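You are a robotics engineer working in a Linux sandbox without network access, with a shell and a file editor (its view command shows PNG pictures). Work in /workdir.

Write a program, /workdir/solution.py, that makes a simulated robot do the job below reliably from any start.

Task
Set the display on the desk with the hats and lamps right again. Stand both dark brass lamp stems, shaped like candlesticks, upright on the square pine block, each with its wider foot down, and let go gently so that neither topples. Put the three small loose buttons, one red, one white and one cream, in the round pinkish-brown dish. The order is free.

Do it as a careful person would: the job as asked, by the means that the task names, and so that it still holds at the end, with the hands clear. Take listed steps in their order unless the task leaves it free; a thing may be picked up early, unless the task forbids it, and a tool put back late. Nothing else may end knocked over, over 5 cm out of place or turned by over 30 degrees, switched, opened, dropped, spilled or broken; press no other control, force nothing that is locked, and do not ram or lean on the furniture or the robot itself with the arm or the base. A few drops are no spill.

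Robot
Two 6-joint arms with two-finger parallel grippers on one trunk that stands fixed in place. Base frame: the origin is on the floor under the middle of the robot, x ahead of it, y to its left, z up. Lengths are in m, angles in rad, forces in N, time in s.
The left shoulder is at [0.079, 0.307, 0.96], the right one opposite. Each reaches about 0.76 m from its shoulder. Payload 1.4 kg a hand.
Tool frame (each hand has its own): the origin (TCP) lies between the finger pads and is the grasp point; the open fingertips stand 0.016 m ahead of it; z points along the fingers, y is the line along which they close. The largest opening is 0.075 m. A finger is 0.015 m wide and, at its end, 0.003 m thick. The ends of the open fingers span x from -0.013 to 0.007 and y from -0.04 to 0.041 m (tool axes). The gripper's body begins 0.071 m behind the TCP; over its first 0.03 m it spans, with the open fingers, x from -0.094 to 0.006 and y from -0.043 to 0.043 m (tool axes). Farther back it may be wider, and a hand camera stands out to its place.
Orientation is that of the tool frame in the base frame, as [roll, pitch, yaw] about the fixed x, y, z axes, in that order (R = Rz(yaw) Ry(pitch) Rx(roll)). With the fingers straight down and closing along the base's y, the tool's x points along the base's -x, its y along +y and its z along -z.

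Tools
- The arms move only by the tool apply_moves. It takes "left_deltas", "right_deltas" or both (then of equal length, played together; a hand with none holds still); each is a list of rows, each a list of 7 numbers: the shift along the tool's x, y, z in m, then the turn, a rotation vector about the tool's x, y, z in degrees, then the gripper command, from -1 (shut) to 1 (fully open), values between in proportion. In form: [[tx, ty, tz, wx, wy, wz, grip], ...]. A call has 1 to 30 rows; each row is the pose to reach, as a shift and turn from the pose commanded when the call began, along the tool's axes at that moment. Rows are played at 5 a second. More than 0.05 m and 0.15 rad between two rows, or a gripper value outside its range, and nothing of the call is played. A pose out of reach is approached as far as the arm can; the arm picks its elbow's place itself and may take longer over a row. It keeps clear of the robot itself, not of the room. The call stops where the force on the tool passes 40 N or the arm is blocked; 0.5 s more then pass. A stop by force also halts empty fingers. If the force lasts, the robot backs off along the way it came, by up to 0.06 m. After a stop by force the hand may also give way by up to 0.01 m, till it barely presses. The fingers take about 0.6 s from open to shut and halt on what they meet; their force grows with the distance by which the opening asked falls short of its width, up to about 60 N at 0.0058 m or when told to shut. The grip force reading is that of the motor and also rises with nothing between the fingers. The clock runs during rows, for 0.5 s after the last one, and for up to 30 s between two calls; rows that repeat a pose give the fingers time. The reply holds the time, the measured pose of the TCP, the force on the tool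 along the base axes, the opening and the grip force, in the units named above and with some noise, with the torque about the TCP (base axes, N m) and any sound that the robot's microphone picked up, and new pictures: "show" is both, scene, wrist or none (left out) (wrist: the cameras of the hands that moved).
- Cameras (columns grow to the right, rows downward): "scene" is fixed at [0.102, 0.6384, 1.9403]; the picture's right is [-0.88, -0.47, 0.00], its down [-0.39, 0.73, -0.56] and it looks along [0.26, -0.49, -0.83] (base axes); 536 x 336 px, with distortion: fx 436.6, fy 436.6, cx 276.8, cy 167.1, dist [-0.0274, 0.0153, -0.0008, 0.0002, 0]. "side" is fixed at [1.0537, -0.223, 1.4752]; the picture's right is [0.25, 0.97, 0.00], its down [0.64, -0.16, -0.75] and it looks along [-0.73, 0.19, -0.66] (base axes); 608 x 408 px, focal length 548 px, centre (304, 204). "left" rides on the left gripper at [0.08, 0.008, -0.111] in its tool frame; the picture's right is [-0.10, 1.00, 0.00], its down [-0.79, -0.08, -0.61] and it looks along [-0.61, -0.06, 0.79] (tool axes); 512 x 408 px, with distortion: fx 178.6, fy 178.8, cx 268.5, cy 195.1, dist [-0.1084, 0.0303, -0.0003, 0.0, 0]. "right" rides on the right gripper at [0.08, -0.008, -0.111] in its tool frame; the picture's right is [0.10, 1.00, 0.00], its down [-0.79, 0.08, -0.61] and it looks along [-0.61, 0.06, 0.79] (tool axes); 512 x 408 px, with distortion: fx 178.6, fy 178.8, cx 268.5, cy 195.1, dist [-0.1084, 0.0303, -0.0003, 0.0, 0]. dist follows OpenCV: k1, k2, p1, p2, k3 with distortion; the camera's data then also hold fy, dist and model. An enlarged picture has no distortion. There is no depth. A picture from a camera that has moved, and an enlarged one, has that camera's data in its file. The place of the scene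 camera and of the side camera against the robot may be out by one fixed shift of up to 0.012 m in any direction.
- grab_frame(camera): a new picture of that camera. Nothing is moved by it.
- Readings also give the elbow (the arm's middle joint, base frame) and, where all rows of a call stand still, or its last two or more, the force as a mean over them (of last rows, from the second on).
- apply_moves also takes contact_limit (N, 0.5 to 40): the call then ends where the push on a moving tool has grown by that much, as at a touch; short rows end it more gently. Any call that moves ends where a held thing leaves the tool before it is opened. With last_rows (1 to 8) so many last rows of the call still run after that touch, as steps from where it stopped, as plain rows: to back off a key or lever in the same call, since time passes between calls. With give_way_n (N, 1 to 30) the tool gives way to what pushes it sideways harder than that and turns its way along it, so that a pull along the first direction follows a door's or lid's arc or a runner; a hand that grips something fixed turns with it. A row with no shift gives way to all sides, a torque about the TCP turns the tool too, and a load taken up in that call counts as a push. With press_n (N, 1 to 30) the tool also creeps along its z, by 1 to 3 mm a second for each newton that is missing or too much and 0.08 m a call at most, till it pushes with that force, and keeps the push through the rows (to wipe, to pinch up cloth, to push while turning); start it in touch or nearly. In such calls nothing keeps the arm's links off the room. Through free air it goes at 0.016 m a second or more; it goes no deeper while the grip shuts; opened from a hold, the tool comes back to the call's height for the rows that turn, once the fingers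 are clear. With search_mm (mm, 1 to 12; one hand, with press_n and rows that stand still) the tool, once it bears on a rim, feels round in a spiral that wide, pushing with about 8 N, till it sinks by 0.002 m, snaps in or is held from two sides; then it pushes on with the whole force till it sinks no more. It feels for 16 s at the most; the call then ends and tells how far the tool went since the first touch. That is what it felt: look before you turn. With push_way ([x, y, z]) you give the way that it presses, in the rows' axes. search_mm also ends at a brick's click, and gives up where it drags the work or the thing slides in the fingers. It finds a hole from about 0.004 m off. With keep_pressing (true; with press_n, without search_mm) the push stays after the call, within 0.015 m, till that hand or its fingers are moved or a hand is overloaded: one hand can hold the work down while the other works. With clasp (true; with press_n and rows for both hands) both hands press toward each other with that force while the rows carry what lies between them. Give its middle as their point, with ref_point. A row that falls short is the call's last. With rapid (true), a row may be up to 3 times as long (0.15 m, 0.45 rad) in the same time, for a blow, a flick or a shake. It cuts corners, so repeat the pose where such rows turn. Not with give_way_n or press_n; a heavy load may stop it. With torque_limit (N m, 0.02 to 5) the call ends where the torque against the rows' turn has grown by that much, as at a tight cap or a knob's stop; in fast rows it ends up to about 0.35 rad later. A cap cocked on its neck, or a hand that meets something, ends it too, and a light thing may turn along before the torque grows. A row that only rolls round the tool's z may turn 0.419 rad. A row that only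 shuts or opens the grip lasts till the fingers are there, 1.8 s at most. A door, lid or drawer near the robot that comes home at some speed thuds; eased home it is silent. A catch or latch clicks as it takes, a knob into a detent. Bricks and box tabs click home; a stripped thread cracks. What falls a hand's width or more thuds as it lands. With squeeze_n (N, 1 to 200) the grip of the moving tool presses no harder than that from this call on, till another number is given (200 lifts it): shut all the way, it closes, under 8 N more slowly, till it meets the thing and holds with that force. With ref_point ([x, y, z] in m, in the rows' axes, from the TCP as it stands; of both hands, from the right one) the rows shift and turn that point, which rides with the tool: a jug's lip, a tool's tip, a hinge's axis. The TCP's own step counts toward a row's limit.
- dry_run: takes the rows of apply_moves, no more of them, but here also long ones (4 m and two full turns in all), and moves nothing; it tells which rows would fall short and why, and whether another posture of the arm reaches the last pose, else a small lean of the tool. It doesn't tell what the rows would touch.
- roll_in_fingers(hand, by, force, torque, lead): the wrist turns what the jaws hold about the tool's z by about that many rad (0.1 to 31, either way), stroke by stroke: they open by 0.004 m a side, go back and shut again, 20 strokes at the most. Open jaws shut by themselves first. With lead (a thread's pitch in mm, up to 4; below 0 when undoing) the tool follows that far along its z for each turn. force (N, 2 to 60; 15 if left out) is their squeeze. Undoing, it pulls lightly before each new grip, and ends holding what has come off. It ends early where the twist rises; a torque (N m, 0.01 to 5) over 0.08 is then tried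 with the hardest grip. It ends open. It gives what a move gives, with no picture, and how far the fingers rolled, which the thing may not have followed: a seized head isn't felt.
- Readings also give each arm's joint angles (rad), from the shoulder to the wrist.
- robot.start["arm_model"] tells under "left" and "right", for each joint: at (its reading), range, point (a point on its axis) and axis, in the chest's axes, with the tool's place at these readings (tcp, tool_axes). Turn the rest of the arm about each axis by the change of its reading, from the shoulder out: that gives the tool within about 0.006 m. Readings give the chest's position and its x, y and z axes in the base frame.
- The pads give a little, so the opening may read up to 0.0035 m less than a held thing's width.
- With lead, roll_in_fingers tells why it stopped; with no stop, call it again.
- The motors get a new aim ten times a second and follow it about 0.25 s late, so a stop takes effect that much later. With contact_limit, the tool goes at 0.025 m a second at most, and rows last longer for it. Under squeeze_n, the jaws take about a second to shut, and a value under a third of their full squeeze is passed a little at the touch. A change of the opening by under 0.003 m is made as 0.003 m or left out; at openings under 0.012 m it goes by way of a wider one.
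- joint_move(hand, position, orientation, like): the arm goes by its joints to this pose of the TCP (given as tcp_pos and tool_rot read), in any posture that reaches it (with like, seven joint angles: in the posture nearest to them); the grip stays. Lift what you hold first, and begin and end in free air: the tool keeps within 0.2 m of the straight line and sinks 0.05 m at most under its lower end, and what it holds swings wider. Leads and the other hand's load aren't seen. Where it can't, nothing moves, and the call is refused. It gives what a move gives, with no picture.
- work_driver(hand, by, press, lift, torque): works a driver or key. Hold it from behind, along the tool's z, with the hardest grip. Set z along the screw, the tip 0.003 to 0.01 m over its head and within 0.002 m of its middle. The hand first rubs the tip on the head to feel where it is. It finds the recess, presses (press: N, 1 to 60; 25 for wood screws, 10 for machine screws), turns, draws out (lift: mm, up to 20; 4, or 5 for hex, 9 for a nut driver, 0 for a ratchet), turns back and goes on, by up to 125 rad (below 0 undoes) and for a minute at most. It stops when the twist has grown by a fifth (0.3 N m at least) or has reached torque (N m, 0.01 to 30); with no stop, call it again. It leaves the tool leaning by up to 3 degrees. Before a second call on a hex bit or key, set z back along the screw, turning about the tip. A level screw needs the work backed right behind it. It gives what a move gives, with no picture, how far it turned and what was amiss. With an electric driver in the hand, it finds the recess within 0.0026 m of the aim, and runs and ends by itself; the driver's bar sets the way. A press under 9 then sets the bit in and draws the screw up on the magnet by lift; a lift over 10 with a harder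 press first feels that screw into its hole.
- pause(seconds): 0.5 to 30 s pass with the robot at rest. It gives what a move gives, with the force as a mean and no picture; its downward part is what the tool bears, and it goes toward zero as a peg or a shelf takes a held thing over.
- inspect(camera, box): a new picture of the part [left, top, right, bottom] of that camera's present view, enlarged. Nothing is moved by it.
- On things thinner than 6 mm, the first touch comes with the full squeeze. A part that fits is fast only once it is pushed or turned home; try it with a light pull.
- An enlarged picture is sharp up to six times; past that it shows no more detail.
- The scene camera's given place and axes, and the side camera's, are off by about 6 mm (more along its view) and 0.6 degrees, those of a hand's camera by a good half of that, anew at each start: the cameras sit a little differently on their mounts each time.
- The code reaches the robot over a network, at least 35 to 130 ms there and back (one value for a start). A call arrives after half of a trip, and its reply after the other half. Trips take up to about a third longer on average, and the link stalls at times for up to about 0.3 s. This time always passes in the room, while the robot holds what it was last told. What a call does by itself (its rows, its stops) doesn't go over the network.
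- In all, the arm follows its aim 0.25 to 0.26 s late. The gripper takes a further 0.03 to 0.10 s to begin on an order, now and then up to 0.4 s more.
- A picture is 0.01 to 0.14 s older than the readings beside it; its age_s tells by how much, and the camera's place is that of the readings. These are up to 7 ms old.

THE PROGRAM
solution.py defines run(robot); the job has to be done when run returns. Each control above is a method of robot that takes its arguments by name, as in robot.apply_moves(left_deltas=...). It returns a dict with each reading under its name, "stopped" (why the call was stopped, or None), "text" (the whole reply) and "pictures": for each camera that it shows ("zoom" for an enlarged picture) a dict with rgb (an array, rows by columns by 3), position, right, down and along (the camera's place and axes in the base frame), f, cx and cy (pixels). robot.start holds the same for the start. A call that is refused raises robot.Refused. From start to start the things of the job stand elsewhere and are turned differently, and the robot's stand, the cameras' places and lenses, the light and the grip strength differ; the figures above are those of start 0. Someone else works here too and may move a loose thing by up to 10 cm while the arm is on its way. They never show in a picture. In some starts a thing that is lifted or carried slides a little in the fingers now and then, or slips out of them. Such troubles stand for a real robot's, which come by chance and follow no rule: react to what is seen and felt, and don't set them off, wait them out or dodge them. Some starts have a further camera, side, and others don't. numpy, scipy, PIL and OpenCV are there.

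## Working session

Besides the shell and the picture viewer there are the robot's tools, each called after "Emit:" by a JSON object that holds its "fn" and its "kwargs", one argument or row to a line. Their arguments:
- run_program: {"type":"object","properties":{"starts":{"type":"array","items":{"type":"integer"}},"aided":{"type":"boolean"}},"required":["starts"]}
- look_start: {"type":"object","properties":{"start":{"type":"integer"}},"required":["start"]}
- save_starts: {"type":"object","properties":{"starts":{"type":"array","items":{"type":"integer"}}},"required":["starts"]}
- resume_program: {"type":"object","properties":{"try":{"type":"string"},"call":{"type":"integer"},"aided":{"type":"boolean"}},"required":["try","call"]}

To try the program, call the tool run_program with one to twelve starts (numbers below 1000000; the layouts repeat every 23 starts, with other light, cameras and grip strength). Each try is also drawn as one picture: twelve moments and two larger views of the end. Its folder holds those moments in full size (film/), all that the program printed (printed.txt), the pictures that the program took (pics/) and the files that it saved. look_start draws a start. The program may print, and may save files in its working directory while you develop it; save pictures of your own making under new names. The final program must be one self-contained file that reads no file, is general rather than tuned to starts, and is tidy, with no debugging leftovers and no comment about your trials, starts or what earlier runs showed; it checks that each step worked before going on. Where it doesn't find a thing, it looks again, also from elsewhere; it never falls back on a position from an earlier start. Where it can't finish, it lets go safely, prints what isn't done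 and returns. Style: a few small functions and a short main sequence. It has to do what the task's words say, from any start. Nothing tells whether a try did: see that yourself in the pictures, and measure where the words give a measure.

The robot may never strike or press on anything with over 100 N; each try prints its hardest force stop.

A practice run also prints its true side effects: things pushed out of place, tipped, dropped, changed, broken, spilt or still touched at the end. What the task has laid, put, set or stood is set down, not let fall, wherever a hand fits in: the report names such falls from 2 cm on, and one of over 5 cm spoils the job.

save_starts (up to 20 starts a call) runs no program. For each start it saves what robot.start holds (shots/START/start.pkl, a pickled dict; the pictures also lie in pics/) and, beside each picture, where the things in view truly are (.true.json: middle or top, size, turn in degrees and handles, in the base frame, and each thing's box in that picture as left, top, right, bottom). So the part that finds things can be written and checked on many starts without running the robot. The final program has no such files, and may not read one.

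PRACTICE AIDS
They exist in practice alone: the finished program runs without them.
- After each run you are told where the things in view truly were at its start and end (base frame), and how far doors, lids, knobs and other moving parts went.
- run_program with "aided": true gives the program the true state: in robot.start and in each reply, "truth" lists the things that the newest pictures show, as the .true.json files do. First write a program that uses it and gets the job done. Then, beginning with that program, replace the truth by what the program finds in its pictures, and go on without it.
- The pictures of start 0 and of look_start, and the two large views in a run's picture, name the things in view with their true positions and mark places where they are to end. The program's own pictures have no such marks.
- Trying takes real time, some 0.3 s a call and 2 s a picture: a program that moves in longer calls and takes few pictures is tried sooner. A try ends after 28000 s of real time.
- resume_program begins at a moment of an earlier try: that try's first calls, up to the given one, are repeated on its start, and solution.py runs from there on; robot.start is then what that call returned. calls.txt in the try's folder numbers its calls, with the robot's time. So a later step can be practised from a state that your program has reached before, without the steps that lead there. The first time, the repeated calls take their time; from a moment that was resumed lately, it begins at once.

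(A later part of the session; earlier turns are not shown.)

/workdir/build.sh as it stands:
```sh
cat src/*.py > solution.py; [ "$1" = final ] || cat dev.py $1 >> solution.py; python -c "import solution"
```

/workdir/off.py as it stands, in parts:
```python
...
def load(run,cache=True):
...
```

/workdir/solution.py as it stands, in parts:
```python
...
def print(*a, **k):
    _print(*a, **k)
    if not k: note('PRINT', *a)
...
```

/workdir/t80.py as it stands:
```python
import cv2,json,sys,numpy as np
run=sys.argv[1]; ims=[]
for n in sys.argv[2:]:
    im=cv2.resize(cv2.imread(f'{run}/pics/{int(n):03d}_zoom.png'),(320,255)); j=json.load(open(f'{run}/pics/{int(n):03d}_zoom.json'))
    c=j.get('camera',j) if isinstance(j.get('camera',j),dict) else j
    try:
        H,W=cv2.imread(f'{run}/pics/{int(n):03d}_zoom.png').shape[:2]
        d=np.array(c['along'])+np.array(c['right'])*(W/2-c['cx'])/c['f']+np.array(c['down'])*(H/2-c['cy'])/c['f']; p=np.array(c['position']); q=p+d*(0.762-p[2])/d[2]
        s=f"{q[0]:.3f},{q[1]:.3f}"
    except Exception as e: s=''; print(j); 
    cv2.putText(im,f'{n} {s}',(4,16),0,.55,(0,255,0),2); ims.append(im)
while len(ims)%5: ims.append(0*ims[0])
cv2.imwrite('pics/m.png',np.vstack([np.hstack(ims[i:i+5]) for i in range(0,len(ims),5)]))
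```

Emit:
{"fn": "run_program", "kwargs": {
  "starts": [138,139,140,141,142,143,150,152,157],
  "aided": true
}}

```text
start 138: the program ran to its end; ended at 383 s after 182 calls; force stops 0; side effects: none; picture: runs/026_start138/film.png
truly, at the start (base frame, m): tarnished brass stem middle [0.59, 0.148, 0.832], turned -65.0 degrees; pine lamp plinth middle [0.491, 0.032, 0.777], turned -135.0 degrees; tarnished brass stem middle [0.466, -0.209, 0.832], turned -137.0 degrees; red button middle [0.53, -0.218, 0.762], turned -161.0 degrees; pin dish middle [0.525, -0.097, 0.772], turned -135.0 degrees; white button middle [0.598, -0.197, 0.762], turned -165.0 degrees; cream button middle [0.564, -0.331, 0.762], turned -92.0 degrees; needle book middle [0.403, -0.092, 0.767], turned -125.0 degrees; sketch pad middle [0.382, -0.608, 0.959], turned -127.0 degrees; candle bulb middle [0.689, -0.038, 1.107], turned -135.0 degrees
truly, at the end (base frame, m): tarnished brass stem middle [0.533, 0.03, 0.867], turned -85.0 degrees; pine lamp plinth middle [0.491, 0.032, 0.777], turned -135.0 degrees; tarnished brass stem middle [0.458, 0.034, 0.867], turned -119.0 degrees; red button middle [0.537, -0.098, 0.766], turned -139.0 degrees; pin dish middle [0.525, -0.097, 0.772], turned -134.0 degrees; white button middle [0.52, -0.084, 0.766], turned -110.0 degrees; cream button middle [0.523, -0.108, 0.769], turned -174.0 degrees; needle book middle [0.403, -0.092, 0.767], turned -125.0 degrees; sketch pad middle [0.382, -0.608, 0.959], turned -127.0 degrees; candle bulb middle [0.689, -0.038, 1.107], turned -135.0 degrees
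truly, parts that move: desk drawer three slides from 0 (shut) to 287 (open) mm: 0 at the start, 0 to 0 on the way, 0 at the end; desk drawer two slides from 0 (shut) to 287 (open) mm: 0 at the start, 0 to 0 on the way, 0 at the end

start 139: the program ran to its end; ended at 407 s after 184 calls; force stops 0; side effects: none; picture: runs/026_start139/film.png
truly, at the start (base frame, m): tarnished brass stem middle [0.487, 0.121, 0.832], turned 134.0 degrees; pine lamp plinth middle [0.421, 0.032, 0.777], turned -135.0 degrees; tarnished brass stem middle [0.383, -0.181, 0.832], turned 127.0 degrees; red button middle [0.564, -0.161, 0.762], turned 81.0 degrees; pin dish middle [0.455, -0.097, 0.772], turned -135.0 degrees; white button middle [0.508, -0.199, 0.762], turned -26.0 degrees; cream button middle [0.486, -0.322, 0.762], turned -74.0 degrees; needle book middle [0.332, -0.092, 0.767], turned -125.0 degrees; black felt cloche middle [0.643, -0.262, 0.835], turned -135.0 degrees; candle bulb middle [0.618, -0.038, 1.107], turned -135.0 degrees; tapered stone lamp middle [0.618, -0.038, 0.912], turned -135.0 degrees; sketch pad middle [0.311, -0.608, 0.959], turned -127.0 degrees; bare shade frame middle [0.705, 0.238, 1.061], turned -135.0 degrees; yellow cloth roll middle [0.668, -0.477, 1.125], turned -135.0 degrees
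truly, at the end (base frame, m): tarnished brass stem middle [0.461, 0.032, 0.867], turned 122.0 degrees; pine lamp plinth middle [0.421, 0.032, 0.777], turned -135.0 degrees; tarnished brass stem middle [0.386, 0.035, 0.867], turned 125.0 degrees; red button middle [0.445, -0.085, 0.766], turned 5.0 degrees; pin dish middle [0.455, -0.097, 0.772], turned -135.0 degrees; white button middle [0.47, -0.096, 0.766], turned -6.0 degrees; cream button middle [0.44, -0.104, 0.769], turned 2.0 degrees; needle book middle [0.332, -0.092, 0.767], turned -125.0 degrees; black felt cloche middle [0.643, -0.262, 0.835], turned -135.0 degrees; candle bulb middle [0.618, -0.038, 1.107], turned -135.0 degrees; tapered stone lamp middle [0.618, -0.038, 0.912], turned -135.0 degrees; sketch pad middle [0.311, -0.608, 0.959], turned -127.0 degrees; yellow cloth roll middle [0.668, -0.477, 1.125], turned -135.0 degrees; bare shade frame middle [0.705, 0.238, 1.061], turned -135.0 degrees
truly, parts that move: desk drawer three slides from 0 (shut) to 287 (open) mm: 0 at the start, 0 to 0 on the way, 0 at the end

start 140: the program ran to its end; ended at 576 s after 241 calls; force stops 0; side effects: none; picture: runs/026_start140/film.png
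truly, at the start (base frame, m): tarnished brass stem middle [0.539, 0.149, 0.832], turned 56.0 degrees; pine lamp plinth middle [0.456, 0.067, 0.777], turned -135.0 degrees; tarnished brass stem middle [0.439, -0.175, 0.832], turned -27.0 degrees; red button middle [0.525, -0.199, 0.762], turned 9.0 degrees; pin dish middle [0.505, -0.097, 0.772], turned 52.0 degrees; white button middle [0.488, -0.247, 0.762], turned -70.0 degrees; cream button middle [0.537, -0.282, 0.762], turned -11.0 degrees; needle book middle [0.368, -0.056, 0.767], turned -125.0 degrees; sketch pad middle [0.347, -0.573, 0.959], turned -127.0 degrees; black felt cloche middle [0.679, -0.226, 0.835], turned -135.0 degrees; candle bulb middle [0.653, -0.003, 1.107], turned -135.0 degrees; tapered stone lamp middle [0.653, -0.003, 0.912], turned -135.0 degrees
truly, at the end (base frame, m): tarnished brass stem middle [0.497, 0.066, 0.867], turned 48.0 degrees; pine lamp plinth middle [0.456, 0.067, 0.777], turned -135.0 degrees; tarnished brass stem middle [0.422, 0.072, 0.867], turned 23.0 degrees; red button middle [0.469, -0.144, 0.766], turned 44.0 degrees; pin dish middle [0.462, -0.144, 0.772], turned 52.0 degrees; white button middle [0.453, -0.13, 0.769], turned -80.0 degrees; cream button middle [0.456, -0.153, 0.77], turned -66.0 degrees; needle book middle [0.368, -0.056, 0.767], turned -125.0 degrees; sketch pad middle [0.347, -0.573, 0.959], turned -127.0 degrees; black felt cloche middle [0.679, -0.226, 0.835], turned -135.0 degrees; candle bulb middle [0.653, -0.003, 1.107], turned -135.0 degrees; tapered stone lamp middle [0.653, -0.003, 0.912], turned -135.0 degrees
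truly, parts that move: desk drawer three slides from 0 (shut) to 287 (open) mm: 0 at the start, 0 to 0 on the way, 0 at the end
Looking again: the dish is not seen where it was

start 141: the program ran to its end; ended at 466 s after 222 calls; force stops 0; side effects: none; picture: runs/026_start141/film.png
truly, at the start (base frame, m): tarnished brass stem middle [0.562, 0.142, 0.832], turned 121.0 degrees; pine lamp plinth middle [0.456, -0.003, 0.777], turned -135.0 degrees; tarnished brass stem middle [0.441, -0.246, 0.832], turned 112.0 degrees; red button middle [0.503, -0.276, 0.762], turned -32.0 degrees; pin dish middle [0.49, -0.132, 0.772], turned -135.0 degrees; white button middle [0.519, -0.331, 0.762], turned 34.0 degrees; cream button middle [0.565, -0.184, 0.762], turned 45.0 degrees; needle book middle [0.368, -0.127, 0.767], turned -125.0 degrees; sketch pad middle [0.347, -0.643, 0.959], turned -127.0 degrees; black felt cloche middle [0.679, -0.297, 0.835], turned -135.0 degrees; candle bulb middle [0.653, -0.073, 1.107], turned -135.0 degrees; tapered stone lamp middle [0.653, -0.073, 0.912], turned -135.0 degrees
truly, at the end (base frame, m): tarnished brass stem middle [0.494, -0.005, 0.867], turned 103.0 degrees; pine lamp plinth middle [0.456, -0.003, 0.777], turned -135.0 degrees; tarnished brass stem middle [0.417, -0.002, 0.867], turned 169.0 degrees; red button middle [0.484, -0.116, 0.766], turned 47.0 degrees; pin dish middle [0.489, -0.132, 0.772], turned -135.0 degrees; white button middle [0.484, -0.142, 0.769], turned 46.0 degrees; cream button middle [0.5, -0.131, 0.766], turned 56.0 degrees; needle book middle [0.368, -0.127, 0.767], turned -125.0 degrees; sketch pad middle [0.347, -0.643, 0.959], turned -127.0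 degrees; black felt cloche middle [0.679, -0.297, 0.835], turned -135.0 degrees; candle bulb middle [0.653, -0.073, 1.107], turned -135.0 degrees; tapered stone lamp middle [0.653, -0.073, 0.912], turned -135.0 degrees
truly, parts that move: desk drawer three slides from 0 (shut) to 287 (open) mm: 0 at the start, 0 to 0 on the way, 0 at the end
Looking again: the button is not seen where it was

start 142: the program ran to its end; ended at 404 s after 211 calls; force stops 0; side effects: none; picture: runs/026_start142/film.png
truly, at the start (base frame, m): tarnished brass stem middle [0.627, 0.127, 0.832], turned -94.0 degrees; pine lamp plinth middle [0.456, -0.003, 0.777], turned -135.0 degrees; tarnished brass stem middle [0.555, -0.208, 0.832], turned 164.0 degrees; red button middle [0.463, -0.286, 0.762], turned 8.0 degrees; pin dish middle [0.49, -0.132, 0.772], turned -135.0 degrees; white button middle [0.482, -0.246, 0.762], turned -46.0 degrees; cream button middle [0.427, -0.212, 0.762], turned 37.0 degrees; needle book middle [0.368, -0.127, 0.767], turned -125.0 degrees; candle bulb middle [0.653, -0.073, 1.107], turned -135.0 degrees; black felt cloche middle [0.679, -0.297, 0.835], turned -135.0 degrees; tapered stone lamp middle [0.653, -0.073, 0.912], turned -135.0 degrees; sketch pad middle [0.347, -0.643, 0.959], turned -127.0 degrees
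truly, at the end (base frame, m): tarnished brass stem middle [0.497, -0.005, 0.867], turned -153.0 degrees; pine lamp plinth middle [0.456, -0.003, 0.777], turned -135.0 degrees; tarnished brass stem middle [0.419, -0.001, 0.867], turned 177.0 degrees; red button middle [0.487, -0.145, 0.766], turned 19.0 degrees; pin dish middle [0.49, -0.132, 0.772], turned -135.0 degrees; white button middle [0.482, -0.124, 0.766], turned -18.0 degrees; cream button middle [0.504, -0.132, 0.766], turned 97.0 degrees; needle book middle [0.368, -0.127, 0.767], turned -125.0 degrees; candle bulb middle [0.653, -0.073, 1.107], turned -135.0 degrees; black felt cloche middle [0.679, -0.297, 0.835], turned -135.0 degrees; tapered stone lamp middle [0.653, -0.073, 0.912], turned -135.0 degrees; sketch pad middle [0.347, -0.643, 0.959], turned -127.0 degrees
truly, parts that move: desk drawer three slides from 0 (shut) to 287 (open) mm: 0 at the start, 0 to 0 on the way, 0 at the end; desk drawer two slides from 0 (shut) to 287 (open) mm: 0 at the start, 0 to 0 on the way, 0 at the end

start 143: the program ran to its end; ended at 452 s after 212 calls; force stops 0; side effects: none; picture: runs/026_start143/film.png
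truly, at the start (base frame, m): tarnished brass stem middle [0.603, 0.09, 0.832], turned 133.0 degrees; pine lamp plinth middle [0.456, -0.003, 0.777], turned -135.0 degrees; tarnished brass stem middle [0.426, -0.254, 0.832], turned 37.0 degrees; red button middle [0.505, -0.269, 0.762], turned 24.0 degrees; pin dish middle [0.49, -0.132, 0.772], turned -135.0 degrees; white button middle [0.559, -0.193, 0.762], turned -168.0 degrees; cream button middle [0.46, -0.29, 0.762], turned -135.0 degrees; needle book middle [0.368, -0.127, 0.767], turned -125.0 degrees; candle bulb middle [0.653, -0.073, 1.107], turned -135.0 degrees; black felt cloche middle [0.679, -0.297, 0.835], turned -135.0 degrees; sketch pad middle [0.347, -0.643, 0.959], turned -127.0 degrees; tapered stone lamp middle [0.653, -0.073, 0.912], turned -135.0 degrees
truly, at the end (base frame, m): tarnished brass stem middle [0.495, -0.004, 0.867], turned 120.0 degrees; pine lamp plinth middle [0.456, -0.003, 0.777], turned -135.0 degrees; tarnished brass stem middle [0.415, -0.002, 0.867], turned 91.0 degrees; red button middle [0.483, -0.124, 0.766], turned 89.0 degrees; pin dish middle [0.489, -0.132, 0.772], turned -134.0 degrees; white button middle [0.505, -0.133, 0.766], turned 122.0 degrees; cream button middle [0.483, -0.141, 0.77], turned -98.0 degrees; needle book middle [0.368, -0.127, 0.767], turned -125.0 degrees; candle bulb middle [0.653, -0.073, 1.107], turned -135.0 degrees; sketch pad middle [0.347, -0.643, 0.959], turned -127.0 degrees; black felt cloche middle [0.679, -0.297, 0.835], turned -135.0 degrees; tapered stone lamp middle [0.653, -0.073, 0.912], turned -135.0 degrees
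truly, parts that move: desk drawer three slides from 0 (shut) to 287 (open) mm: 0 at the start, 0 to 0 on the way, 0 at the end
Looking again: there is no room to take the button

start 150: the program ran to its end; ended at 445 s after 209 calls; force stops 0; side effects: none; picture: runs/026_start150/film.png
truly, at the start (base frame, m): tarnished brass stem middle [0.581, 0.146, 0.832], turned -80.0 degrees; pine lamp plinth middle [0.421, 0.032, 0.777], turned -135.0 degrees; tarnished brass stem middle [0.395, -0.172, 0.832], turned 4.0 degrees; red button middle [0.427, -0.249, 0.762], turned -126.0 degrees; pin dish middle [0.455, -0.097, 0.772], turned -135.0 degrees; white button middle [0.456, -0.285, 0.762], turned 180.0 degrees; cream button middle [0.54, -0.167, 0.762], turned 166.0 degrees; needle book middle [0.332, -0.092, 0.767], turned -125.0 degrees; candle bulb middle [0.618, -0.038, 1.107], turned -135.0 degrees; tapered stone lamp middle [0.618, -0.038, 0.912], turned -135.0 degrees; black felt cloche middle [0.644, -0.262, 0.835], turned -135.0 degrees; sketch pad middle [0.311, -0.608, 0.959], turned -127.0 degrees; bare shade frame middle [0.705, 0.238, 1.061], turned -135.0 degrees
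truly, at the end (base frame, m): tarnished brass stem middle [0.459, 0.03, 0.867], turned -122.0 degrees; pine lamp plinth middle [0.421, 0.032, 0.777], turned -135.0 degrees; tarnished brass stem middle [0.385, 0.033, 0.867], turned -7.0 degrees; red button middle [0.449, -0.086, 0.766], turned -109.0 degrees; pin dish middle [0.454, -0.097, 0.772], turned -136.0 degrees; white button middle [0.45, -0.11, 0.766], turned 37.0 degrees; cream button middle [0.47, -0.097, 0.766], turned 121.0 degrees; needle book middle [0.332, -0.092, 0.767], turned -125.0 degrees; candle bulb middle [0.618, -0.038, 1.107], turned -135.0 degrees; tapered stone lamp middle [0.618, -0.038, 0.912], turned -135.0 degrees; black felt cloche middle [0.644, -0.262, 0.835], turned -135.0 degrees
truly, parts that move: desk drawer three slides from 0 (shut) to 287 (open) mm: 0 at the start, 0 to 0 on the way, 0 at the end; desk drawer two slides from 0 (shut) to 287 (open) mm: 0 at the start, 0 to 0 on the way, 0 at the end
Looking again: there is no room to take the button

start 152: the program ran to its end; ended at 511 s after 192 calls; force stops 0; side effects: none; picture: runs/026_start152/film.png
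truly, at the start (base frame, m): tarnished brass stem middle [0.654, 0.172, 0.832], turned 6.0 degrees; pine lamp plinth middle [0.527, 0.138, 0.777], turned -135.0 degrees; tarnished brass stem middle [0.513, -0.124, 0.832], turned 59.0 degrees; red button middle [0.61, -0.11, 0.762], turned -114.0 degrees; pin dish middle [0.561, 0.009, 0.772], turned -135.0 degrees; white button middle [0.557, -0.151, 0.762], turned 40.0 degrees; cream button middle [0.6, -0.229, 0.762], turned -100.0 degrees; needle book middle [0.438, 0.014, 0.767], turned -125.0 degrees; sketch pad middle [0.417, -0.502, 0.959], turned -127.0 degrees
truly, at the end (base frame, m): tarnished brass stem middle [0.565, 0.135, 0.867], turned 27.0 degrees; pine lamp plinth middle [0.527, 0.138, 0.777], turned -135.0 degrees; tarnished brass stem middle [0.496, 0.134, 0.867], turned 118.0 degrees; red button middle [0.569, 0.006, 0.766], turned -87.0 degrees; pin dish middle [0.561, 0.009, 0.772], turned -135.0 degrees; white button middle [0.551, 0.019, 0.766], turned -49.0 degrees; cream button middle [0.552, -0.002, 0.77], turned -167.0 degrees; needle book middle [0.438, 0.014, 0.767], turned -125.0 degrees; sketch pad middle [0.417, -0.502, 0.959], turned -127.0 degrees
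truly, parts that move: desk drawer three slides from 0 (shut) to 287 (open) mm: 0 at the start, 0 to 0 on the way, 0 at the end

start 157: the program ran to its end; ended at 491 s after 198 calls; force stops 0; side effects: none; picture: runs/026_start157/film.png
truly, at the start (base frame, m): tarnished brass stem middle [0.679, 0.211, 0.832], turned -154.0 degrees; pine lamp plinth middle [0.527, 0.067, 0.777], turned -135.0 degrees; tarnished brass stem middle [0.489, -0.132, 0.832], turned -131.0 degrees; red button middle [0.642, -0.095, 0.762], turned 65.0 degrees; pin dish middle [0.561, -0.061, 0.772], turned -135.0 degrees; white button middle [0.545, -0.163, 0.762], turned -34.0 degrees; cream button middle [0.568, -0.262, 0.762], turned 33.0 degrees; needle book middle [0.438, -0.056, 0.767], turned -125.0 degrees; sketch pad middle [0.417, -0.573, 0.959], turned -127.0 degrees
truly, at the end (base frame, m): tarnished brass stem middle [0.492, 0.066, 0.867], turned -177.0 degrees; pine lamp plinth middle [0.527, 0.067, 0.777], turned -135.0 degrees; tarnished brass stem middle [0.566, 0.069, 0.867], turned -118.0 degrees; red button middle [0.571, -0.061, 0.766], turned 79.0 degrees; pin dish middle [0.561, -0.061, 0.772], turned -135.0 degrees; white button middle [0.553, -0.052, 0.769], turned 48.0 degrees; cream button middle [0.554, -0.072, 0.771], turned -21.0 degrees; needle book middle [0.438, -0.056, 0.767], turned -125.0 degrees; sketch pad middle [0.417, -0.573, 0.959], turned -127.0 degrees
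truly, parts that move: desk drawer three slides from 0 (shut) to 287 (open) mm: 0 at the start, 0 to 0 on the way, 0 at the end; desk drawer two slides from 0 (shut) to 287 (open) mm: 0 at the start, 0 to 0 on the way, 0 at the end
```

```bash
cd /workdir; cat > t91.py <<'E'
import pickle,numpy as np
s,c,_=pickle.load(open('runs/026_start140/log.pkl','rb')); last=None
for n,(name,k,rep) in enumerate(c,1):
    for t in rep.get('truth') or []:
        if 'dish' in t['name']:
            p=np.array(t['centre'])
            if last is not None and np.linalg.norm(p-last[1])>.003:
                print('dish moved between',last[0],n,last[1],p)
                for m in range(last[0],n+1): r=c[m-1][2]; print('  ',m,c[m-1][0],r.get('right_tcp_pos'),r.get('right_contact_force'))
            last=(n,p)
E
python t91.py; sh build.sh final; cp solution.py solution_v9.txt; wc -l solution.py; grep -n "truth\|open(\|pickle" solution.py; awk 'length>120' solution.py; diff solution_v8.txt solution.py
```

```text
dish moved between 103 104 [ 0.505 -0.097  0.772] [ 0.462 -0.144  0.772]
   103 apply_moves [0.3671, 0.0498, 0.9754] [0.9, 0.5, -1.6]
   104 apply_moves [0.5137, -0.1956, 0.8302] [3.7, 1.0, 1.1]
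1056 solution.py
22a23
> CAMERA = [0.08, 0, -0.111]  # its place in the tool frame
83c84
<             placed(pose([0.08, 0, -0.111], [0, -0.66, 0]), box((-0.012, 0.012), (-0.019, 0.019), (-0.024, 0)))]
---
>             placed(pose(CAMERA, [0, -0.66, 0]), box((-0.012, 0.012), (-0.019, 0.019), (-0.024, 0)))]
604a606
> TRUNK = (0.85, 1.1), (0.16, 0.06)  # two heights, and how far forward the robot's trunk comes at each
724a727
>         ahead = points[..., 0] - np.interp(points[..., 2], *TRUNK)
726c729
<         return np.min([free.min(axis=1), above.min(axis=1), forearm], axis=0).clip(0, 0.05)
---
>         return np.minimum(np.min([free, above, ahead], axis=(0, 2)), forearm).clip(0, 0.05)
729c732,733
<         """Bring the hand to a pose, on a way that is bent till it clears everything and keeps a load low."""
---
>         """Bring the hand to a pose, on a way that is bent till it clears everything.
>         A load, which may slip, is kept low and near the straight line."""
739c743,744
<             needed = (at_ends + 0.15 * distance(along[:, None], tools)).min(axis=1).clip(0, 0.03)
---
>             from_ends = distance(along[:, None], tools)
>             needed = (at_ends + 0.15 * from_ends).min(axis=1).clip(0, 0.03)
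741,742c746,750
<             rises = (along[:, 2, 3] - tools[:, 2, 3].max() - 0.01).clip(0) * bool(arm.load)
<             cost = risks @ risks + 2 * risks.max() ** 2 + 100 * rises @ rises + 0.003 * (len(path) - direct)
---
>             cost = risks @ risks + 2 * risks.max() ** 2 + 0.003 * (len(path) - direct)
>             if arm.load:
>                 rises = (along[:, 2, 3] - tools[:, 2, 3].max() - 0.01).clip(0)
>                 detours = (from_ends.sum(axis=1) - distance(*tools) - 0.02).clip(0)
>                 cost += 100 * rises @ rises + 15 * detours @ detours
820a829,835
> def screened(desk, thing, tools):
>     """Whether the dish's rim hides a button from the hand's camera, for one pose of the hand or many."""
>     rays = placed(tools, CAMERA) - thing.frame[:3, 3]
>     at_rim = thing.frame[:3, 3] + rays * 0.022 / rays[..., 2:] - desk.host(thing.kind).frame[:3, 3]
>     return (thing.kind == "button") & (np.linalg.norm(at_rim[..., :2], axis=-1) < 0.055)
> 
> 
839a855
>         rating[screened(desk, thing, targets)] *= 0.7
866c882,883
<     shifts = np.unique(1.25 * slack[:3] * list(itertools.product((-1, 0, 1), repeat=3)), axis=0)
---
>     steps = range(-2, 3) if thing.kind == "button" else range(-1, 2)
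>     shifts = np.unique(1.25 * slack[:3] * list(itertools.product(steps, repeat=3)), axis=0)
905,906c922,924
< def straddle(arm, button, hold):
<     """Stand the fingertips on the desk right beside a button. The touch pushes the soft arm outward."""
---
> def straddle(desk, arm, button, hold):
>     """Stand the fingertips on the desk right beside a button. The touch pushes the soft arm outward,
>     and its height tells how far along the line of sight the button lies."""
907a926
>     ray = placed(arm.tool, CAMERA) - button.frame[:3, 3]
915,916c934,937
<         button.frame = pose((placed(arm.tool, FINGERTIPS)[:, 2].min() - button.frame[2, 3]) * UP) @ button.frame
<         sight(arm, button)
---
>         rise = placed(arm.tool, FINGERTIPS)[:, 2].min() - button.frame[2, 3]
>         button.frame = pose(rise * ray / ray[2]) @ button.frame
>         if not screened(desk, button, arm.tool):
>             sight(arm, button)
935c956
<         straddle(arm, thing, hold)
---
>         straddle(desk, arm, thing, hold)
```

```bash
cd /workdir; cmp solution.py solution_v9.txt && echo clean
```

```text
clean
```

Emit:
{"fn": "run_program", "kwargs": {
  "starts": [144,145,146,147,148,149,151,153,154,155,156]
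}}

```text
start 144: the program ran to its end; ended at 416 s after 192 calls; force stops 0; side effects: none; picture: runs/027_start144/film.png
truly, at the start (base frame, m): tarnished brass stem middle [0.528, 0.087, 0.832], turned 45.0 degrees; pine lamp plinth middle [0.456, -0.004, 0.777], turned -135.0 degrees; tarnished brass stem middle [0.422, -0.204, 0.832], turned 133.0 degrees; red button middle [0.537, -0.355, 0.762], turned 105.0 degrees; pin dish middle [0.49, -0.132, 0.772], turned -135.0 degrees; white button middle [0.541, -0.231, 0.762], turned -124.0 degrees; cream button middle [0.436, -0.274, 0.762], turned -114.0 degrees; needle book middle [0.368, -0.127, 0.767], turned -125.0 degrees; sketch pad middle [0.346, -0.643, 0.959], turned -127.0 degrees; black felt cloche middle [0.679, -0.297, 0.835], turned -135.0 degrees; candle bulb middle [0.653, -0.074, 1.107], turned -135.0 degrees; tapered stone lamp middle [0.653, -0.074, 0.912], turned -135.0 degrees
truly, at the end (base frame, m): tarnished brass stem middle [0.492, -0.004, 0.867], turned 34.0 degrees; pine lamp plinth middle [0.456, -0.004, 0.777], turned -135.0 degrees; tarnished brass stem middle [0.418, -0.002, 0.867], turned 140.0 degrees; red button middle [0.487, -0.147, 0.766], turned -27.0 degrees; pin dish middle [0.49, -0.132, 0.772], turned -135.0 degrees; white button middle [0.508, -0.131, 0.766], turned -100.0 degrees; cream button middle [0.487, -0.121, 0.766], turned -100.0 degrees; needle book middle [0.368, -0.127, 0.767], turned -125.0 degrees; sketch pad middle [0.346, -0.643, 0.959], turned -127.0 degrees; black felt cloche middle [0.679, -0.297, 0.835], turned -135.0 degrees; candle bulb middle [0.653, -0.074, 1.107], turned -135.0 degrees; tapered stone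 lamp middle [0.653, -0.074, 0.912], turned -135.0 degrees
truly, parts that move: desk drawer three slides from 0 (shut) to 287 (open) mm: 0 at the start, 0 to 0 on the way, 0 at the end

start 145: the program ran to its end; ended at 479 s after 213 calls; force stops 0; side effects: none; picture: runs/027_start145/film.png
truly, at the start (base frame, m): tarnished brass stem middle [0.514, 0.084, 0.832], turned -37.0 degrees; pine lamp plinth middle [0.456, -0.003, 0.777], turned -135.0 degrees; tarnished brass stem middle [0.423, -0.206, 0.832], turned -113.0 degrees; red button middle [0.512, -0.273, 0.762], turned -18.0 degrees; pin dish middle [0.544, -0.187, 0.772], turned 45.0 degrees; white button middle [0.528, -0.344, 0.762], turned 26.0 degrees; cream button middle [0.469, -0.289, 0.762], turned -52.0 degrees; needle book middle [0.368, -0.127, 0.767], turned -125.0 degrees; candle bulb middle [0.653, -0.073, 1.107], turned -135.0 degrees; black felt cloche middle [0.679, -0.297, 0.835], turned -135.0 degrees; sketch pad middle [0.347, -0.643, 0.959], turned -127.0 degrees; tapered stone lamp middle [0.653, -0.073, 0.912], turned -135.0 degrees
truly, at the end (base frame, m): tarnished brass stem middle [0.492, -0.002, 0.867], turned -42.0 degrees; pine lamp plinth middle [0.456, -0.003, 0.777], turned -135.0 degrees; tarnished brass stem middle [0.418, -0.002, 0.867], turned -105.0 degrees; red button middle [0.558, -0.183, 0.766], turned 5.0 degrees; pin dish middle [0.544, -0.187, 0.772], turned 45.0 degrees; white button middle [0.543, -0.2, 0.766], turned -118.0 degrees; cream button middle [0.541, -0.17, 0.766], turned -51.0 degrees; needle book middle [0.368, -0.127, 0.767], turned -125.0 degrees; sketch pad middle [0.347, -0.643, 0.959], turned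 -127.0 degrees; candle bulb middle [0.653, -0.073, 1.107], turned -135.0 degrees; black felt cloche middle [0.679, -0.297, 0.835], turned -135.0 degrees; tapered stone lamp middle [0.653, -0.073, 0.912], turned -135.0 degrees
truly, parts that move: desk drawer three slides from 0 (shut) to 287 (open) mm: 0 at the start, 0 to 0 on the way, 0 at the end
Looking again: there is no room to take the button

start 146: the program ran to its end; ended at 374 s after 186 calls; force stops 0; side effects: none; picture: runs/027_start146/film.png
truly, at the start (base frame, m): tarnished brass stem middle [0.528, 0.077, 0.832], turned -69.0 degrees; pine lamp plinth middle [0.421, 0.032, 0.777], turned -135.0 degrees; tarnished brass stem middle [0.403, -0.184, 0.832], turned 102.0 degrees; red button middle [0.495, -0.209, 0.762], turned 36.0 degrees; pin dish middle [0.455, -0.097, 0.772], turned -135.0 degrees; white button middle [0.548, -0.349, 0.762], turned 95.0 degrees; cream button middle [0.441, -0.231, 0.762], turned 22.0 degrees; needle book middle [0.332, -0.092, 0.767], turned -125.0 degrees; sketch pad middle [0.311, -0.608, 0.959], turned -127.0 degrees; black felt cloche middle [0.643, -0.262, 0.835], turned -135.0 degrees; candle bulb middle [0.618, -0.038, 1.107], turned -135.0 degrees; tapered stone lamp middle [0.618, -0.038, 0.912], turned -135.0 degrees; yellow cloth roll middle [0.668, -0.477, 1.125], turned -135.0 degrees; bare shade frame middle [0.705, 0.238, 1.061], turned -135.0 degrees
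truly, at the end (base frame, m): tarnished brass stem middle [0.459, 0.03, 0.867], turned -67.0 degrees; pine lamp plinth middle [0.421, 0.032, 0.777], turned -135.0 degrees; tarnished brass stem middle [0.385, 0.036, 0.868], turned 96.0 degrees; red button middle [0.467, -0.098, 0.766], turned 78.0 degrees; pin dish middle [0.455, -0.097, 0.772], turned -135.0 degrees; white button middle [0.452, -0.11, 0.769], turned -171.0 degrees; cream button middle [0.446, -0.089, 0.766], turned 37.0 degrees; needle book middle [0.332, -0.092, 0.767], turned -125.0 degrees; sketch pad middle [0.311, -0.608, 0.959], turned -127.0 degrees; black felt cloche middle [0.643, -0.262, 0.835], turned -135.0 degrees; candle bulb middle [0.618, -0.038, 1.107], turned -135.0 degrees; yellow cloth roll middle [0.668, -0.477, 1.125], turned -135.0 degrees; tapered stone lamp middle [0.618, -0.038, 0.912], turned -135.0 degrees; bare shade frame middle [0.705, 0.238, 1.061], turned -135.0 degrees
truly, parts that move: desk drawer three slides from 0 (shut) to 287 (open) mm: 0 at the start, 0 to 0 on the way, 0 at the end

start 147: the program ran to its end; ended at 428 s after 203 calls; force stops 0; side effects: none; picture: runs/027_start147/film.png
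truly, at the start (base frame, m): tarnished brass stem middle [0.629, 0.161, 0.832], turned -103.0 degrees; pine lamp plinth middle [0.491, 0.032, 0.777], turned -135.0 degrees; tarnished brass stem middle [0.463, -0.176, 0.832], turned -108.0 degrees; red button middle [0.548, -0.224, 0.762], turned 39.0 degrees; pin dish middle [0.525, -0.097, 0.772], turned -135.0 degrees; white button middle [0.6, -0.129, 0.762], turned 154.0 degrees; cream button middle [0.576, -0.176, 0.762], turned -152.0 degrees; needle book middle [0.403, -0.092, 0.767], turned -125.0 degrees; sketch pad middle [0.382, -0.608, 0.959], turned -127.0 degrees; black felt cloche middle [0.714, -0.261, 0.835], turned -135.0 degrees; candle bulb middle [0.689, -0.038, 1.107], turned -135.0 degrees; tapered stone lamp middle [0.689, -0.038, 0.912], turned -135.0 degrees
truly, at the end (base frame, m): tarnished brass stem middle [0.531, 0.028, 0.867], turned -126.0 degrees; pine lamp plinth middle [0.491, 0.032, 0.777], turned -135.0 degrees; tarnished brass stem middle [0.456, 0.035, 0.867], turned -98.0 degrees; red button middle [0.522, -0.108, 0.769], turned 78.0 degrees; pin dish middle [0.525, -0.097, 0.772], turned -135.0 degrees; white button middle [0.538, -0.097, 0.766], turned 98.0 degrees; cream button middle [0.516, -0.085, 0.766], turned -143.0 degrees; needle book middle [0.403, -0.092, 0.767], turned -125.0 degrees; sketch pad middle [0.382, -0.608, 0.959], turned -127.0 degrees; black felt cloche middle [0.714, -0.261, 0.835], turned -135.0 degrees; candle bulb middle [0.689, -0.038, 1.107], turned -135.0 degrees; tapered stone lamp middle [0.689, -0.038, 0.912], turned -135.0 degrees
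truly, parts that move: desk drawer three slides from 0 (shut) to 287 (open) mm: 0 at the start, 0 to 0 on the way, 0 at the end

start 148: the program ran to its end; ended at 520 s after 214 calls; force stops 0; side effects: none; picture: runs/027_start148/film.png
truly, at the start (base frame, m): tarnished brass stem middle [0.624, 0.197, 0.832], turned -69.0 degrees; pine lamp plinth middle [0.456, 0.067, 0.777], turned -135.0 degrees; tarnished brass stem middle [0.506, -0.18, 0.832], turned 53.0 degrees; red button middle [0.483, -0.255, 0.762], turned -46.0 degrees; pin dish middle [0.49, -0.061, 0.772], turned -135.0 degrees; white button middle [0.579, -0.125, 0.762], turned 117.0 degrees; cream button middle [0.54, -0.304, 0.762], turned -77.0 degrees; needle book middle [0.368, -0.056, 0.767], turned -125.0 degrees; sketch pad middle [0.347, -0.573, 0.959], turned -127.0 degrees; candle bulb middle [0.653, -0.003, 1.107], turned -135.0 degrees; black felt cloche middle [0.679, -0.226, 0.835], turned -135.0 degrees; tapered stone lamp middle [0.653, -0.003, 0.912], turned -135.0 degrees
truly, at the end (base frame, m): tarnished brass stem middle [0.492, 0.069, 0.867], turned -100.0 degrees; pine lamp plinth middle [0.456, 0.067, 0.777], turned -135.0 degrees; tarnished brass stem middle [0.42, 0.072, 0.867], turned 95.0 degrees; red button middle [0.482, -0.046, 0.766], turned -173.0 degrees; pin dish middle [0.489, -0.062, 0.772], turned -135.0 degrees; white button middle [0.497, -0.064, 0.766], turned 103.0 degrees; cream button middle [0.482, -0.074, 0.769], turned -140.0 degrees; needle book middle [0.368, -0.056, 0.767], turned -125.0 degrees; sketch pad middle [0.347, -0.573, 0.959], turned -127.0 degrees; candle bulb middle [0.653, -0.003, 1.107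], turned -135.0 degrees; black felt cloche middle [0.679, -0.226, 0.835], turned -135.0 degrees; tapered stone lamp middle [0.653, -0.003, 0.912], turned -135.0 degrees
truly, parts that move: desk drawer three slides from 0 (shut) to 287 (open) mm: 0 at the start, 0 to 0 on the way, 0 at the end; desk drawer two slides from 0 (shut) to 287 (open) mm: 0 at the start, 0 to 0 on the way, 0 at the end
Looking again: the button is not seen where it was

start 149: the program ran to its end; ended at 960 s after 384 calls; force stops 0; side effects: none; picture: runs/027_start149/film.png
truly, at the start (base frame, m): tarnished brass stem middle [0.67, -0.013, 0.832], turned -47.0 degrees; pine lamp plinth middle [0.456, -0.074, 0.777], turned -135.0 degrees; tarnished brass stem middle [0.426, -0.325, 0.832], turned 145.0 degrees; red button middle [0.564, -0.276, 0.762], turned 49.0 degrees; pin dish middle [0.49, -0.203, 0.772], turned -135.0 degrees; white button middle [0.523, -0.425, 0.762], turned 103.0 degrees; cream button middle [0.541, -0.317, 0.762], turned -63.0 degrees; needle book middle [0.368, -0.198, 0.767], turned -125.0 degrees; candle bulb middle [0.653, -0.144, 1.107], turned -135.0 degrees; tapered stone lamp middle [0.653, -0.144, 0.912], turned -135.0 degrees; black felt cloche middle [0.679, -0.368, 0.835], turned -135.0 degrees; sketch pad middle [0.346, -0.714, 0.959], turned -127.0 degrees
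truly, at the end (base frame, m): tarnished brass stem middle [0.495, -0.076, 0.867], turned -13.0 degrees; pine lamp plinth middle [0.456, -0.074, 0.777], turned -135.0 degrees; tarnished brass stem middle [0.418, -0.072, 0.867], turned 170.0 degrees; red button middle [0.481, -0.216, 0.769], turned 78.0 degrees; pin dish middle [0.49, -0.203, 0.772], turned -135.0 degrees; white button middle [0.505, -0.207, 0.766], turned -9.0 degrees; cream button middle [0.483, -0.196, 0.766], turned 165.0 degrees; needle book middle [0.368, -0.198, 0.767], turned -125.0 degrees; candle bulb middle [0.67, -0.152, 1.107], turned -147.0 degrees; tapered stone lamp middle [0.67, -0.152, 0.912], turned -147.0 degrees; black felt cloche middle [0.679, -0.368, 0.835], turned -135.0 degrees; sketch pad middle [0.346, -0.714, 0.959], turned -127.0 degrees
truly, parts that move: desk drawer three slides from 0 (shut) to 287 (open) mm: 0 at the start, 0 to 0 on the way, 0 at the end; desk drawer two slides from 0 (shut) to 287 (open) mm: 0 at the start, 0 to 0 on the way, 0 at the end
Looking again: the right hand is held up
Looking again: stopped in row 4 (left hand): the held thing left the tool; the commanded pose is now the measured one
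Looking again: stopped in row 6 (right hand): the held thing left the tool; the commanded pose is now the measured one
Looking again: there is no clear way

start 151: the program ran to its end; ended at 636 s after 266 calls; force stops 0; side effects: none; picture: runs/027_start151/film.png
truly, at the start (base frame, m): tarnished brass stem middle [0.624, 0.187, 0.832], turned -19.0 degrees; pine lamp plinth middle [0.491, 0.032, 0.777], turned -135.0 degrees; tarnished brass stem middle [0.462, -0.171, 0.832], turned 113.0 degrees; red button middle [0.537, -0.283, 0.762], turned -118.0 degrees; pin dish middle [0.525, -0.097, 0.772], turned -135.0 degrees; white button middle [0.604, -0.161, 0.762], turned -56.0 degrees; cream button middle [0.509, -0.243, 0.762], turned -43.0 degrees; needle book middle [0.403, -0.092, 0.767], turned -125.0 degrees; sketch pad middle [0.382, -0.608, 0.959], turned -127.0 degrees; candle bulb middle [0.689, -0.038, 1.107], turned -135.0 degrees
truly, at the end (base frame, m): tarnished brass stem middle [0.454, 0.033, 0.867], turned -60.0 degrees; pine lamp plinth middle [0.491, 0.032, 0.777], turned -135.0 degrees; tarnished brass stem middle [0.531, 0.036, 0.867], turned 132.0 degrees; red button middle [0.517, -0.108, 0.766], turned 173.0 degrees; pin dish middle [0.525, -0.097, 0.772], turned -134.0 degrees; white button middle [0.537, -0.097, 0.766], turned 31.0 degrees; cream button middle [0.519, -0.085, 0.766], turned -20.0 degrees; needle book middle [0.403, -0.092, 0.767], turned -125.0 degrees; candle bulb middle [0.689, -0.038, 1.107], turned -135.0 degrees; tapered stone lamp middle [0.689, -0.038, 0.912], turned -135.0 degrees; black felt cloche middle [0.714, -0.262, 0.835], turned -135.0 degrees
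truly, parts that move: desk drawer three slides from 0 (shut) to 287 (open) mm: 0 at the start, 0 to 0 on the way, 0 at the end; desk drawer two slides from 0 (shut) to 287 (open) mm: 0 at the start, 0 to 0 on the way, 0 at the end
Looking again: there is no clear way
Looking again: stopped in row 4 (right hand): the held thing left the tool; the commanded pose is now the measured one

start 153: the program ran to its end; ended at 399 s after 191 calls; force stops 0; side effects: none; picture: runs/027_start153/film.png
truly, at the start (base frame, m): tarnished brass stem middle [0.554, 0.006, 0.832], turned -171.0 degrees; pine lamp plinth middle [0.456, -0.074, 0.777], turned -135.0 degrees; tarnished brass stem middle [0.55, -0.283, 0.832], turned -34.0 degrees; red button middle [0.514, -0.425, 0.762], turned -171.0 degrees; pin dish middle [0.49, -0.203, 0.772], turned -135.0 degrees; white button middle [0.529, -0.337, 0.762], turned -61.0 degrees; cream button middle [0.468, -0.304, 0.762], turned -164.0 degrees; needle book middle [0.368, -0.198, 0.767], turned -125.0 degrees; candle bulb middle [0.653, -0.144, 1.107], turned -135.0 degrees; tapered stone lamp middle [0.653, -0.144, 0.912], turned -135.0 degrees; sketch pad middle [0.346, -0.714, 0.959], turned -127.0 degrees; black felt cloche middle [0.679, -0.368, 0.835], turned -135.0 degrees
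truly, at the end (base frame, m): tarnished brass stem middle [0.495, -0.076, 0.867], turned -175.0 degrees; pine lamp plinth middle [0.456, -0.074, 0.777], turned -135.0 degrees; tarnished brass stem middle [0.416, -0.072, 0.867], turned -10.0 degrees; red button middle [0.482, -0.218, 0.766], turned 67.0 degrees; pin dish middle [0.489, -0.204, 0.772], turned -136.0 degrees; white button middle [0.484, -0.194, 0.766], turned -21.0 degrees; cream button middle [0.502, -0.206, 0.766], turned -139.0 degrees; needle book middle [0.368, -0.198, 0.767], turned -125.0 degrees; candle bulb middle [0.653, -0.144, 1.107], turned -135.0 degrees; tapered stone lamp middle [0.653, -0.144, 0.912], turned -135.0 degrees; sketch pad middle [0.346, -0.714, 0.959], turned -127.0 degrees; black felt cloche middle [0.679, -0.368, 0.835], turned -135.0 degrees
truly, parts that move: desk drawer three slides from 0 (shut) to 287 (open) mm: 0 at the start, 0 to 0 on the way, 0 at the end

start 154: the program ran to its end; ended at 458 s after 210 calls; force stops 0; side effects: none; picture: runs/027_start154/film.png
truly, at the start (base frame, m): tarnished brass stem middle [0.629, 0.098, 0.832], turned -145.0 degrees; pine lamp plinth middle [0.456, -0.003, 0.777], turned -135.0 degrees; tarnished brass stem middle [0.429, -0.204, 0.832], turned -35.0 degrees; red button middle [0.513, -0.281, 0.762], turned 63.0 degrees; pin dish middle [0.49, -0.132, 0.772], turned -135.0 degrees; white button middle [0.514, -0.347, 0.762], turned 169.0 degrees; cream button middle [0.46, -0.265, 0.762], turned -35.0 degrees; needle book middle [0.368, -0.127, 0.767], turned -125.0 degrees; candle bulb middle [0.653, -0.073, 1.107], turned -135.0 degrees; black felt cloche middle [0.679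, -0.297, 0.835], turned -135.0 degrees; tapered stone lamp middle [0.653, -0.073, 0.912], turned -135.0 degrees; sketch pad middle [0.347, -0.643, 0.959], turned -127.0 degrees
truly, at the end (base frame, m): tarnished brass stem middle [0.496, -0.006, 0.867], turned 173.0 degrees; pine lamp plinth middle [0.456, -0.003, 0.777], turned -135.0 degrees; tarnished brass stem middle [0.422, 0.0, 0.867], turned -25.0 degrees; red button middle [0.503, -0.13, 0.766], turned 112.0 degrees; pin dish middle [0.489, -0.132, 0.772], turned -134.0 degrees; white button middle [0.486, -0.144, 0.766], turned 42.0 degrees; cream button middle [0.484, -0.118, 0.766], turned -16.0 degrees; needle book middle [0.368, -0.127, 0.767], turned -125.0 degrees; candle bulb middle [0.653, -0.073, 1.107], turned -135.0 degrees; black felt cloche middle [0.679, -0.297, 0.835], turned -135.0 degrees; tapered stone lamp middle [0.653, -0.073, 0.912], turned -135.0 degrees; sketch pad middle [0.347, -0.643, 0.959], turned -127.0 degrees
truly, parts that move: desk drawer three slides from 0 (shut) to 287 (open) mm: 0 at the start, 0 to 0 on the way, 0 at the end
Looking again: there is no room to take the button

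start 155: the program ran to its end; ended at 492 s after 241 calls; force stops 0; side effects: none; picture: runs/027_start155/film.png
truly, at the start (base frame, m): tarnished brass stem middle [0.519, 0.106, 0.832], turned -175.0 degrees; pine lamp plinth middle [0.456, -0.003, 0.777], turned -135.0 degrees; tarnished brass stem middle [0.417, -0.236, 0.832], turned -65.0 degrees; red button middle [0.489, -0.24, 0.762], turned -65.0 degrees; pin dish middle [0.49, -0.132, 0.772], turned -135.0 degrees; white button middle [0.596, -0.193, 0.762], turned 7.0 degrees; cream button middle [0.54, -0.343, 0.762], turned 10.0 degrees; needle book middle [0.368, -0.127, 0.767], turned -125.0 degrees; sketch pad middle [0.347, -0.643, 0.959], turned -127.0 degrees; candle bulb middle [0.653, -0.073, 1.107], turned -135.0 degrees; black felt cloche middle [0.679, -0.297, 0.835], turned -135.0 degrees; tapered stone lamp middle [0.653, -0.073, 0.912], turned -135.0 degrees
truly, at the end (base frame, m): tarnished brass stem middle [0.495, -0.003, 0.867], turned -159.0 degrees; pine lamp plinth middle [0.456, -0.003, 0.777], turned -135.0 degrees; tarnished brass stem middle [0.419, 0.002, 0.867], turned -51.0 degrees; red button middle [0.502, -0.133, 0.766], turned -47.0 degrees; pin dish middle [0.489, -0.132, 0.772], turned -135.0 degrees; white button middle [0.488, -0.117, 0.766], turned 27.0 degrees; cream button middle [0.481, -0.141, 0.766], turned -52.0 degrees; needle book middle [0.368, -0.127, 0.767], turned -125.0 degrees; sketch pad middle [0.347, -0.643, 0.959], turned -127.0 degrees; candle bulb middle [0.653, -0.073, 1.107], turned -135.0 degrees; black felt cloche middle [0.679, -0.297, 0.835], turned -135.0 degrees; tapered stone lamp middle [0.653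, -0.073, 0.912], turned -135.0 degrees
truly, parts that move: desk drawer three slides from 0 (shut) to 287 (open) mm: 0 at the start, 0 to 0 on the way, 0 at the end
Looking again: stopped in row 6 (left hand): the held thing left the tool; the commanded pose is now the measured one

start 156: the program ran to its end; ended at 486 s after 213 calls; force stops 0; side effects: none; picture: runs/027_start156/film.png
truly, at the start (base frame, m): tarnished brass stem middle [0.609, 0.095, 0.832], turned -164.0 degrees; pine lamp plinth middle [0.456, -0.004, 0.777], turned -135.0 degrees; tarnished brass stem middle [0.46, -0.243, 0.832], turned -108.0 degrees; red button middle [0.516, -0.216, 0.762], turned -145.0 degrees; pin dish middle [0.49, -0.132, 0.772], turned -135.0 degrees; white button middle [0.503, -0.285, 0.762], turned -137.0 degrees; cream button middle [0.511, -0.354, 0.762], turned 18.0 degrees; needle book middle [0.368, -0.127, 0.767], turned -125.0 degrees; candle bulb middle [0.653, -0.074, 1.107], turned -135.0 degrees; tapered stone lamp middle [0.653, -0.074, 0.912], turned -135.0 degrees; black felt cloche middle [0.679, -0.297, 0.835], turned -135.0 degrees; sketch pad middle [0.346, -0.643, 0.959], turned -127.0 degrees
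truly, at the end (base frame, m): tarnished brass stem middle [0.496, -0.005, 0.867], turned 158.0 degrees; pine lamp plinth middle [0.456, -0.004, 0.777], turned -135.0 degrees; tarnished brass stem middle [0.42, -0.002, 0.867], turned -81.0 degrees; red button middle [0.506, -0.133, 0.766], turned -165.0 degrees; pin dish middle [0.489, -0.132, 0.772], turned -135.0 degrees; white button middle [0.485, -0.123, 0.766], turned -55.0 degrees; cream button middle [0.487, -0.142, 0.77], turned -17.0 degrees; needle book middle [0.368, -0.127, 0.767], turned -125.0 degrees; candle bulb middle [0.653, -0.074, 1.107], turned -135.0 degrees; tapered stone lamp middle [0.653, -0.074, 0.912], turned -135.0 degrees; black felt cloche middle [0.679, -0.297, 0.835], turned -135.0 degrees; sketch pad middle [0.346, -0.643, 0.959], turned -127.0 degrees
truly, parts that move: desk drawer three slides from 0 (shut) to 287 (open) mm: 0 at the start, 0 to 0 on the way, 0 at the end
Looking again: the button is not seen where it was
```

```bash
cd /workdir; ls runs/027_start149/pics | grep zoom.png | tr -d 'zom_.png' | tr '\n' ' '; python t80.py runs/027_start149 $(ls runs/027_start149/pics | grep zoom.png | tr -d 'zom_.png' | sed -n '7,21p' | sed 's/^0*//')
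```

```text
007 016 026 038 047 055 068 081 095 103 110 118 124 128 134 136 153 160 166 174 179 183 189 191 192 197 201 204 208 216 231 239 246 253 260 265 271 274 277 281 287 293 296 299 304 310 326 333 340 347 352 356 362 364 365 370 373 377 383 392 396 399 402 410 416 421 426 
```

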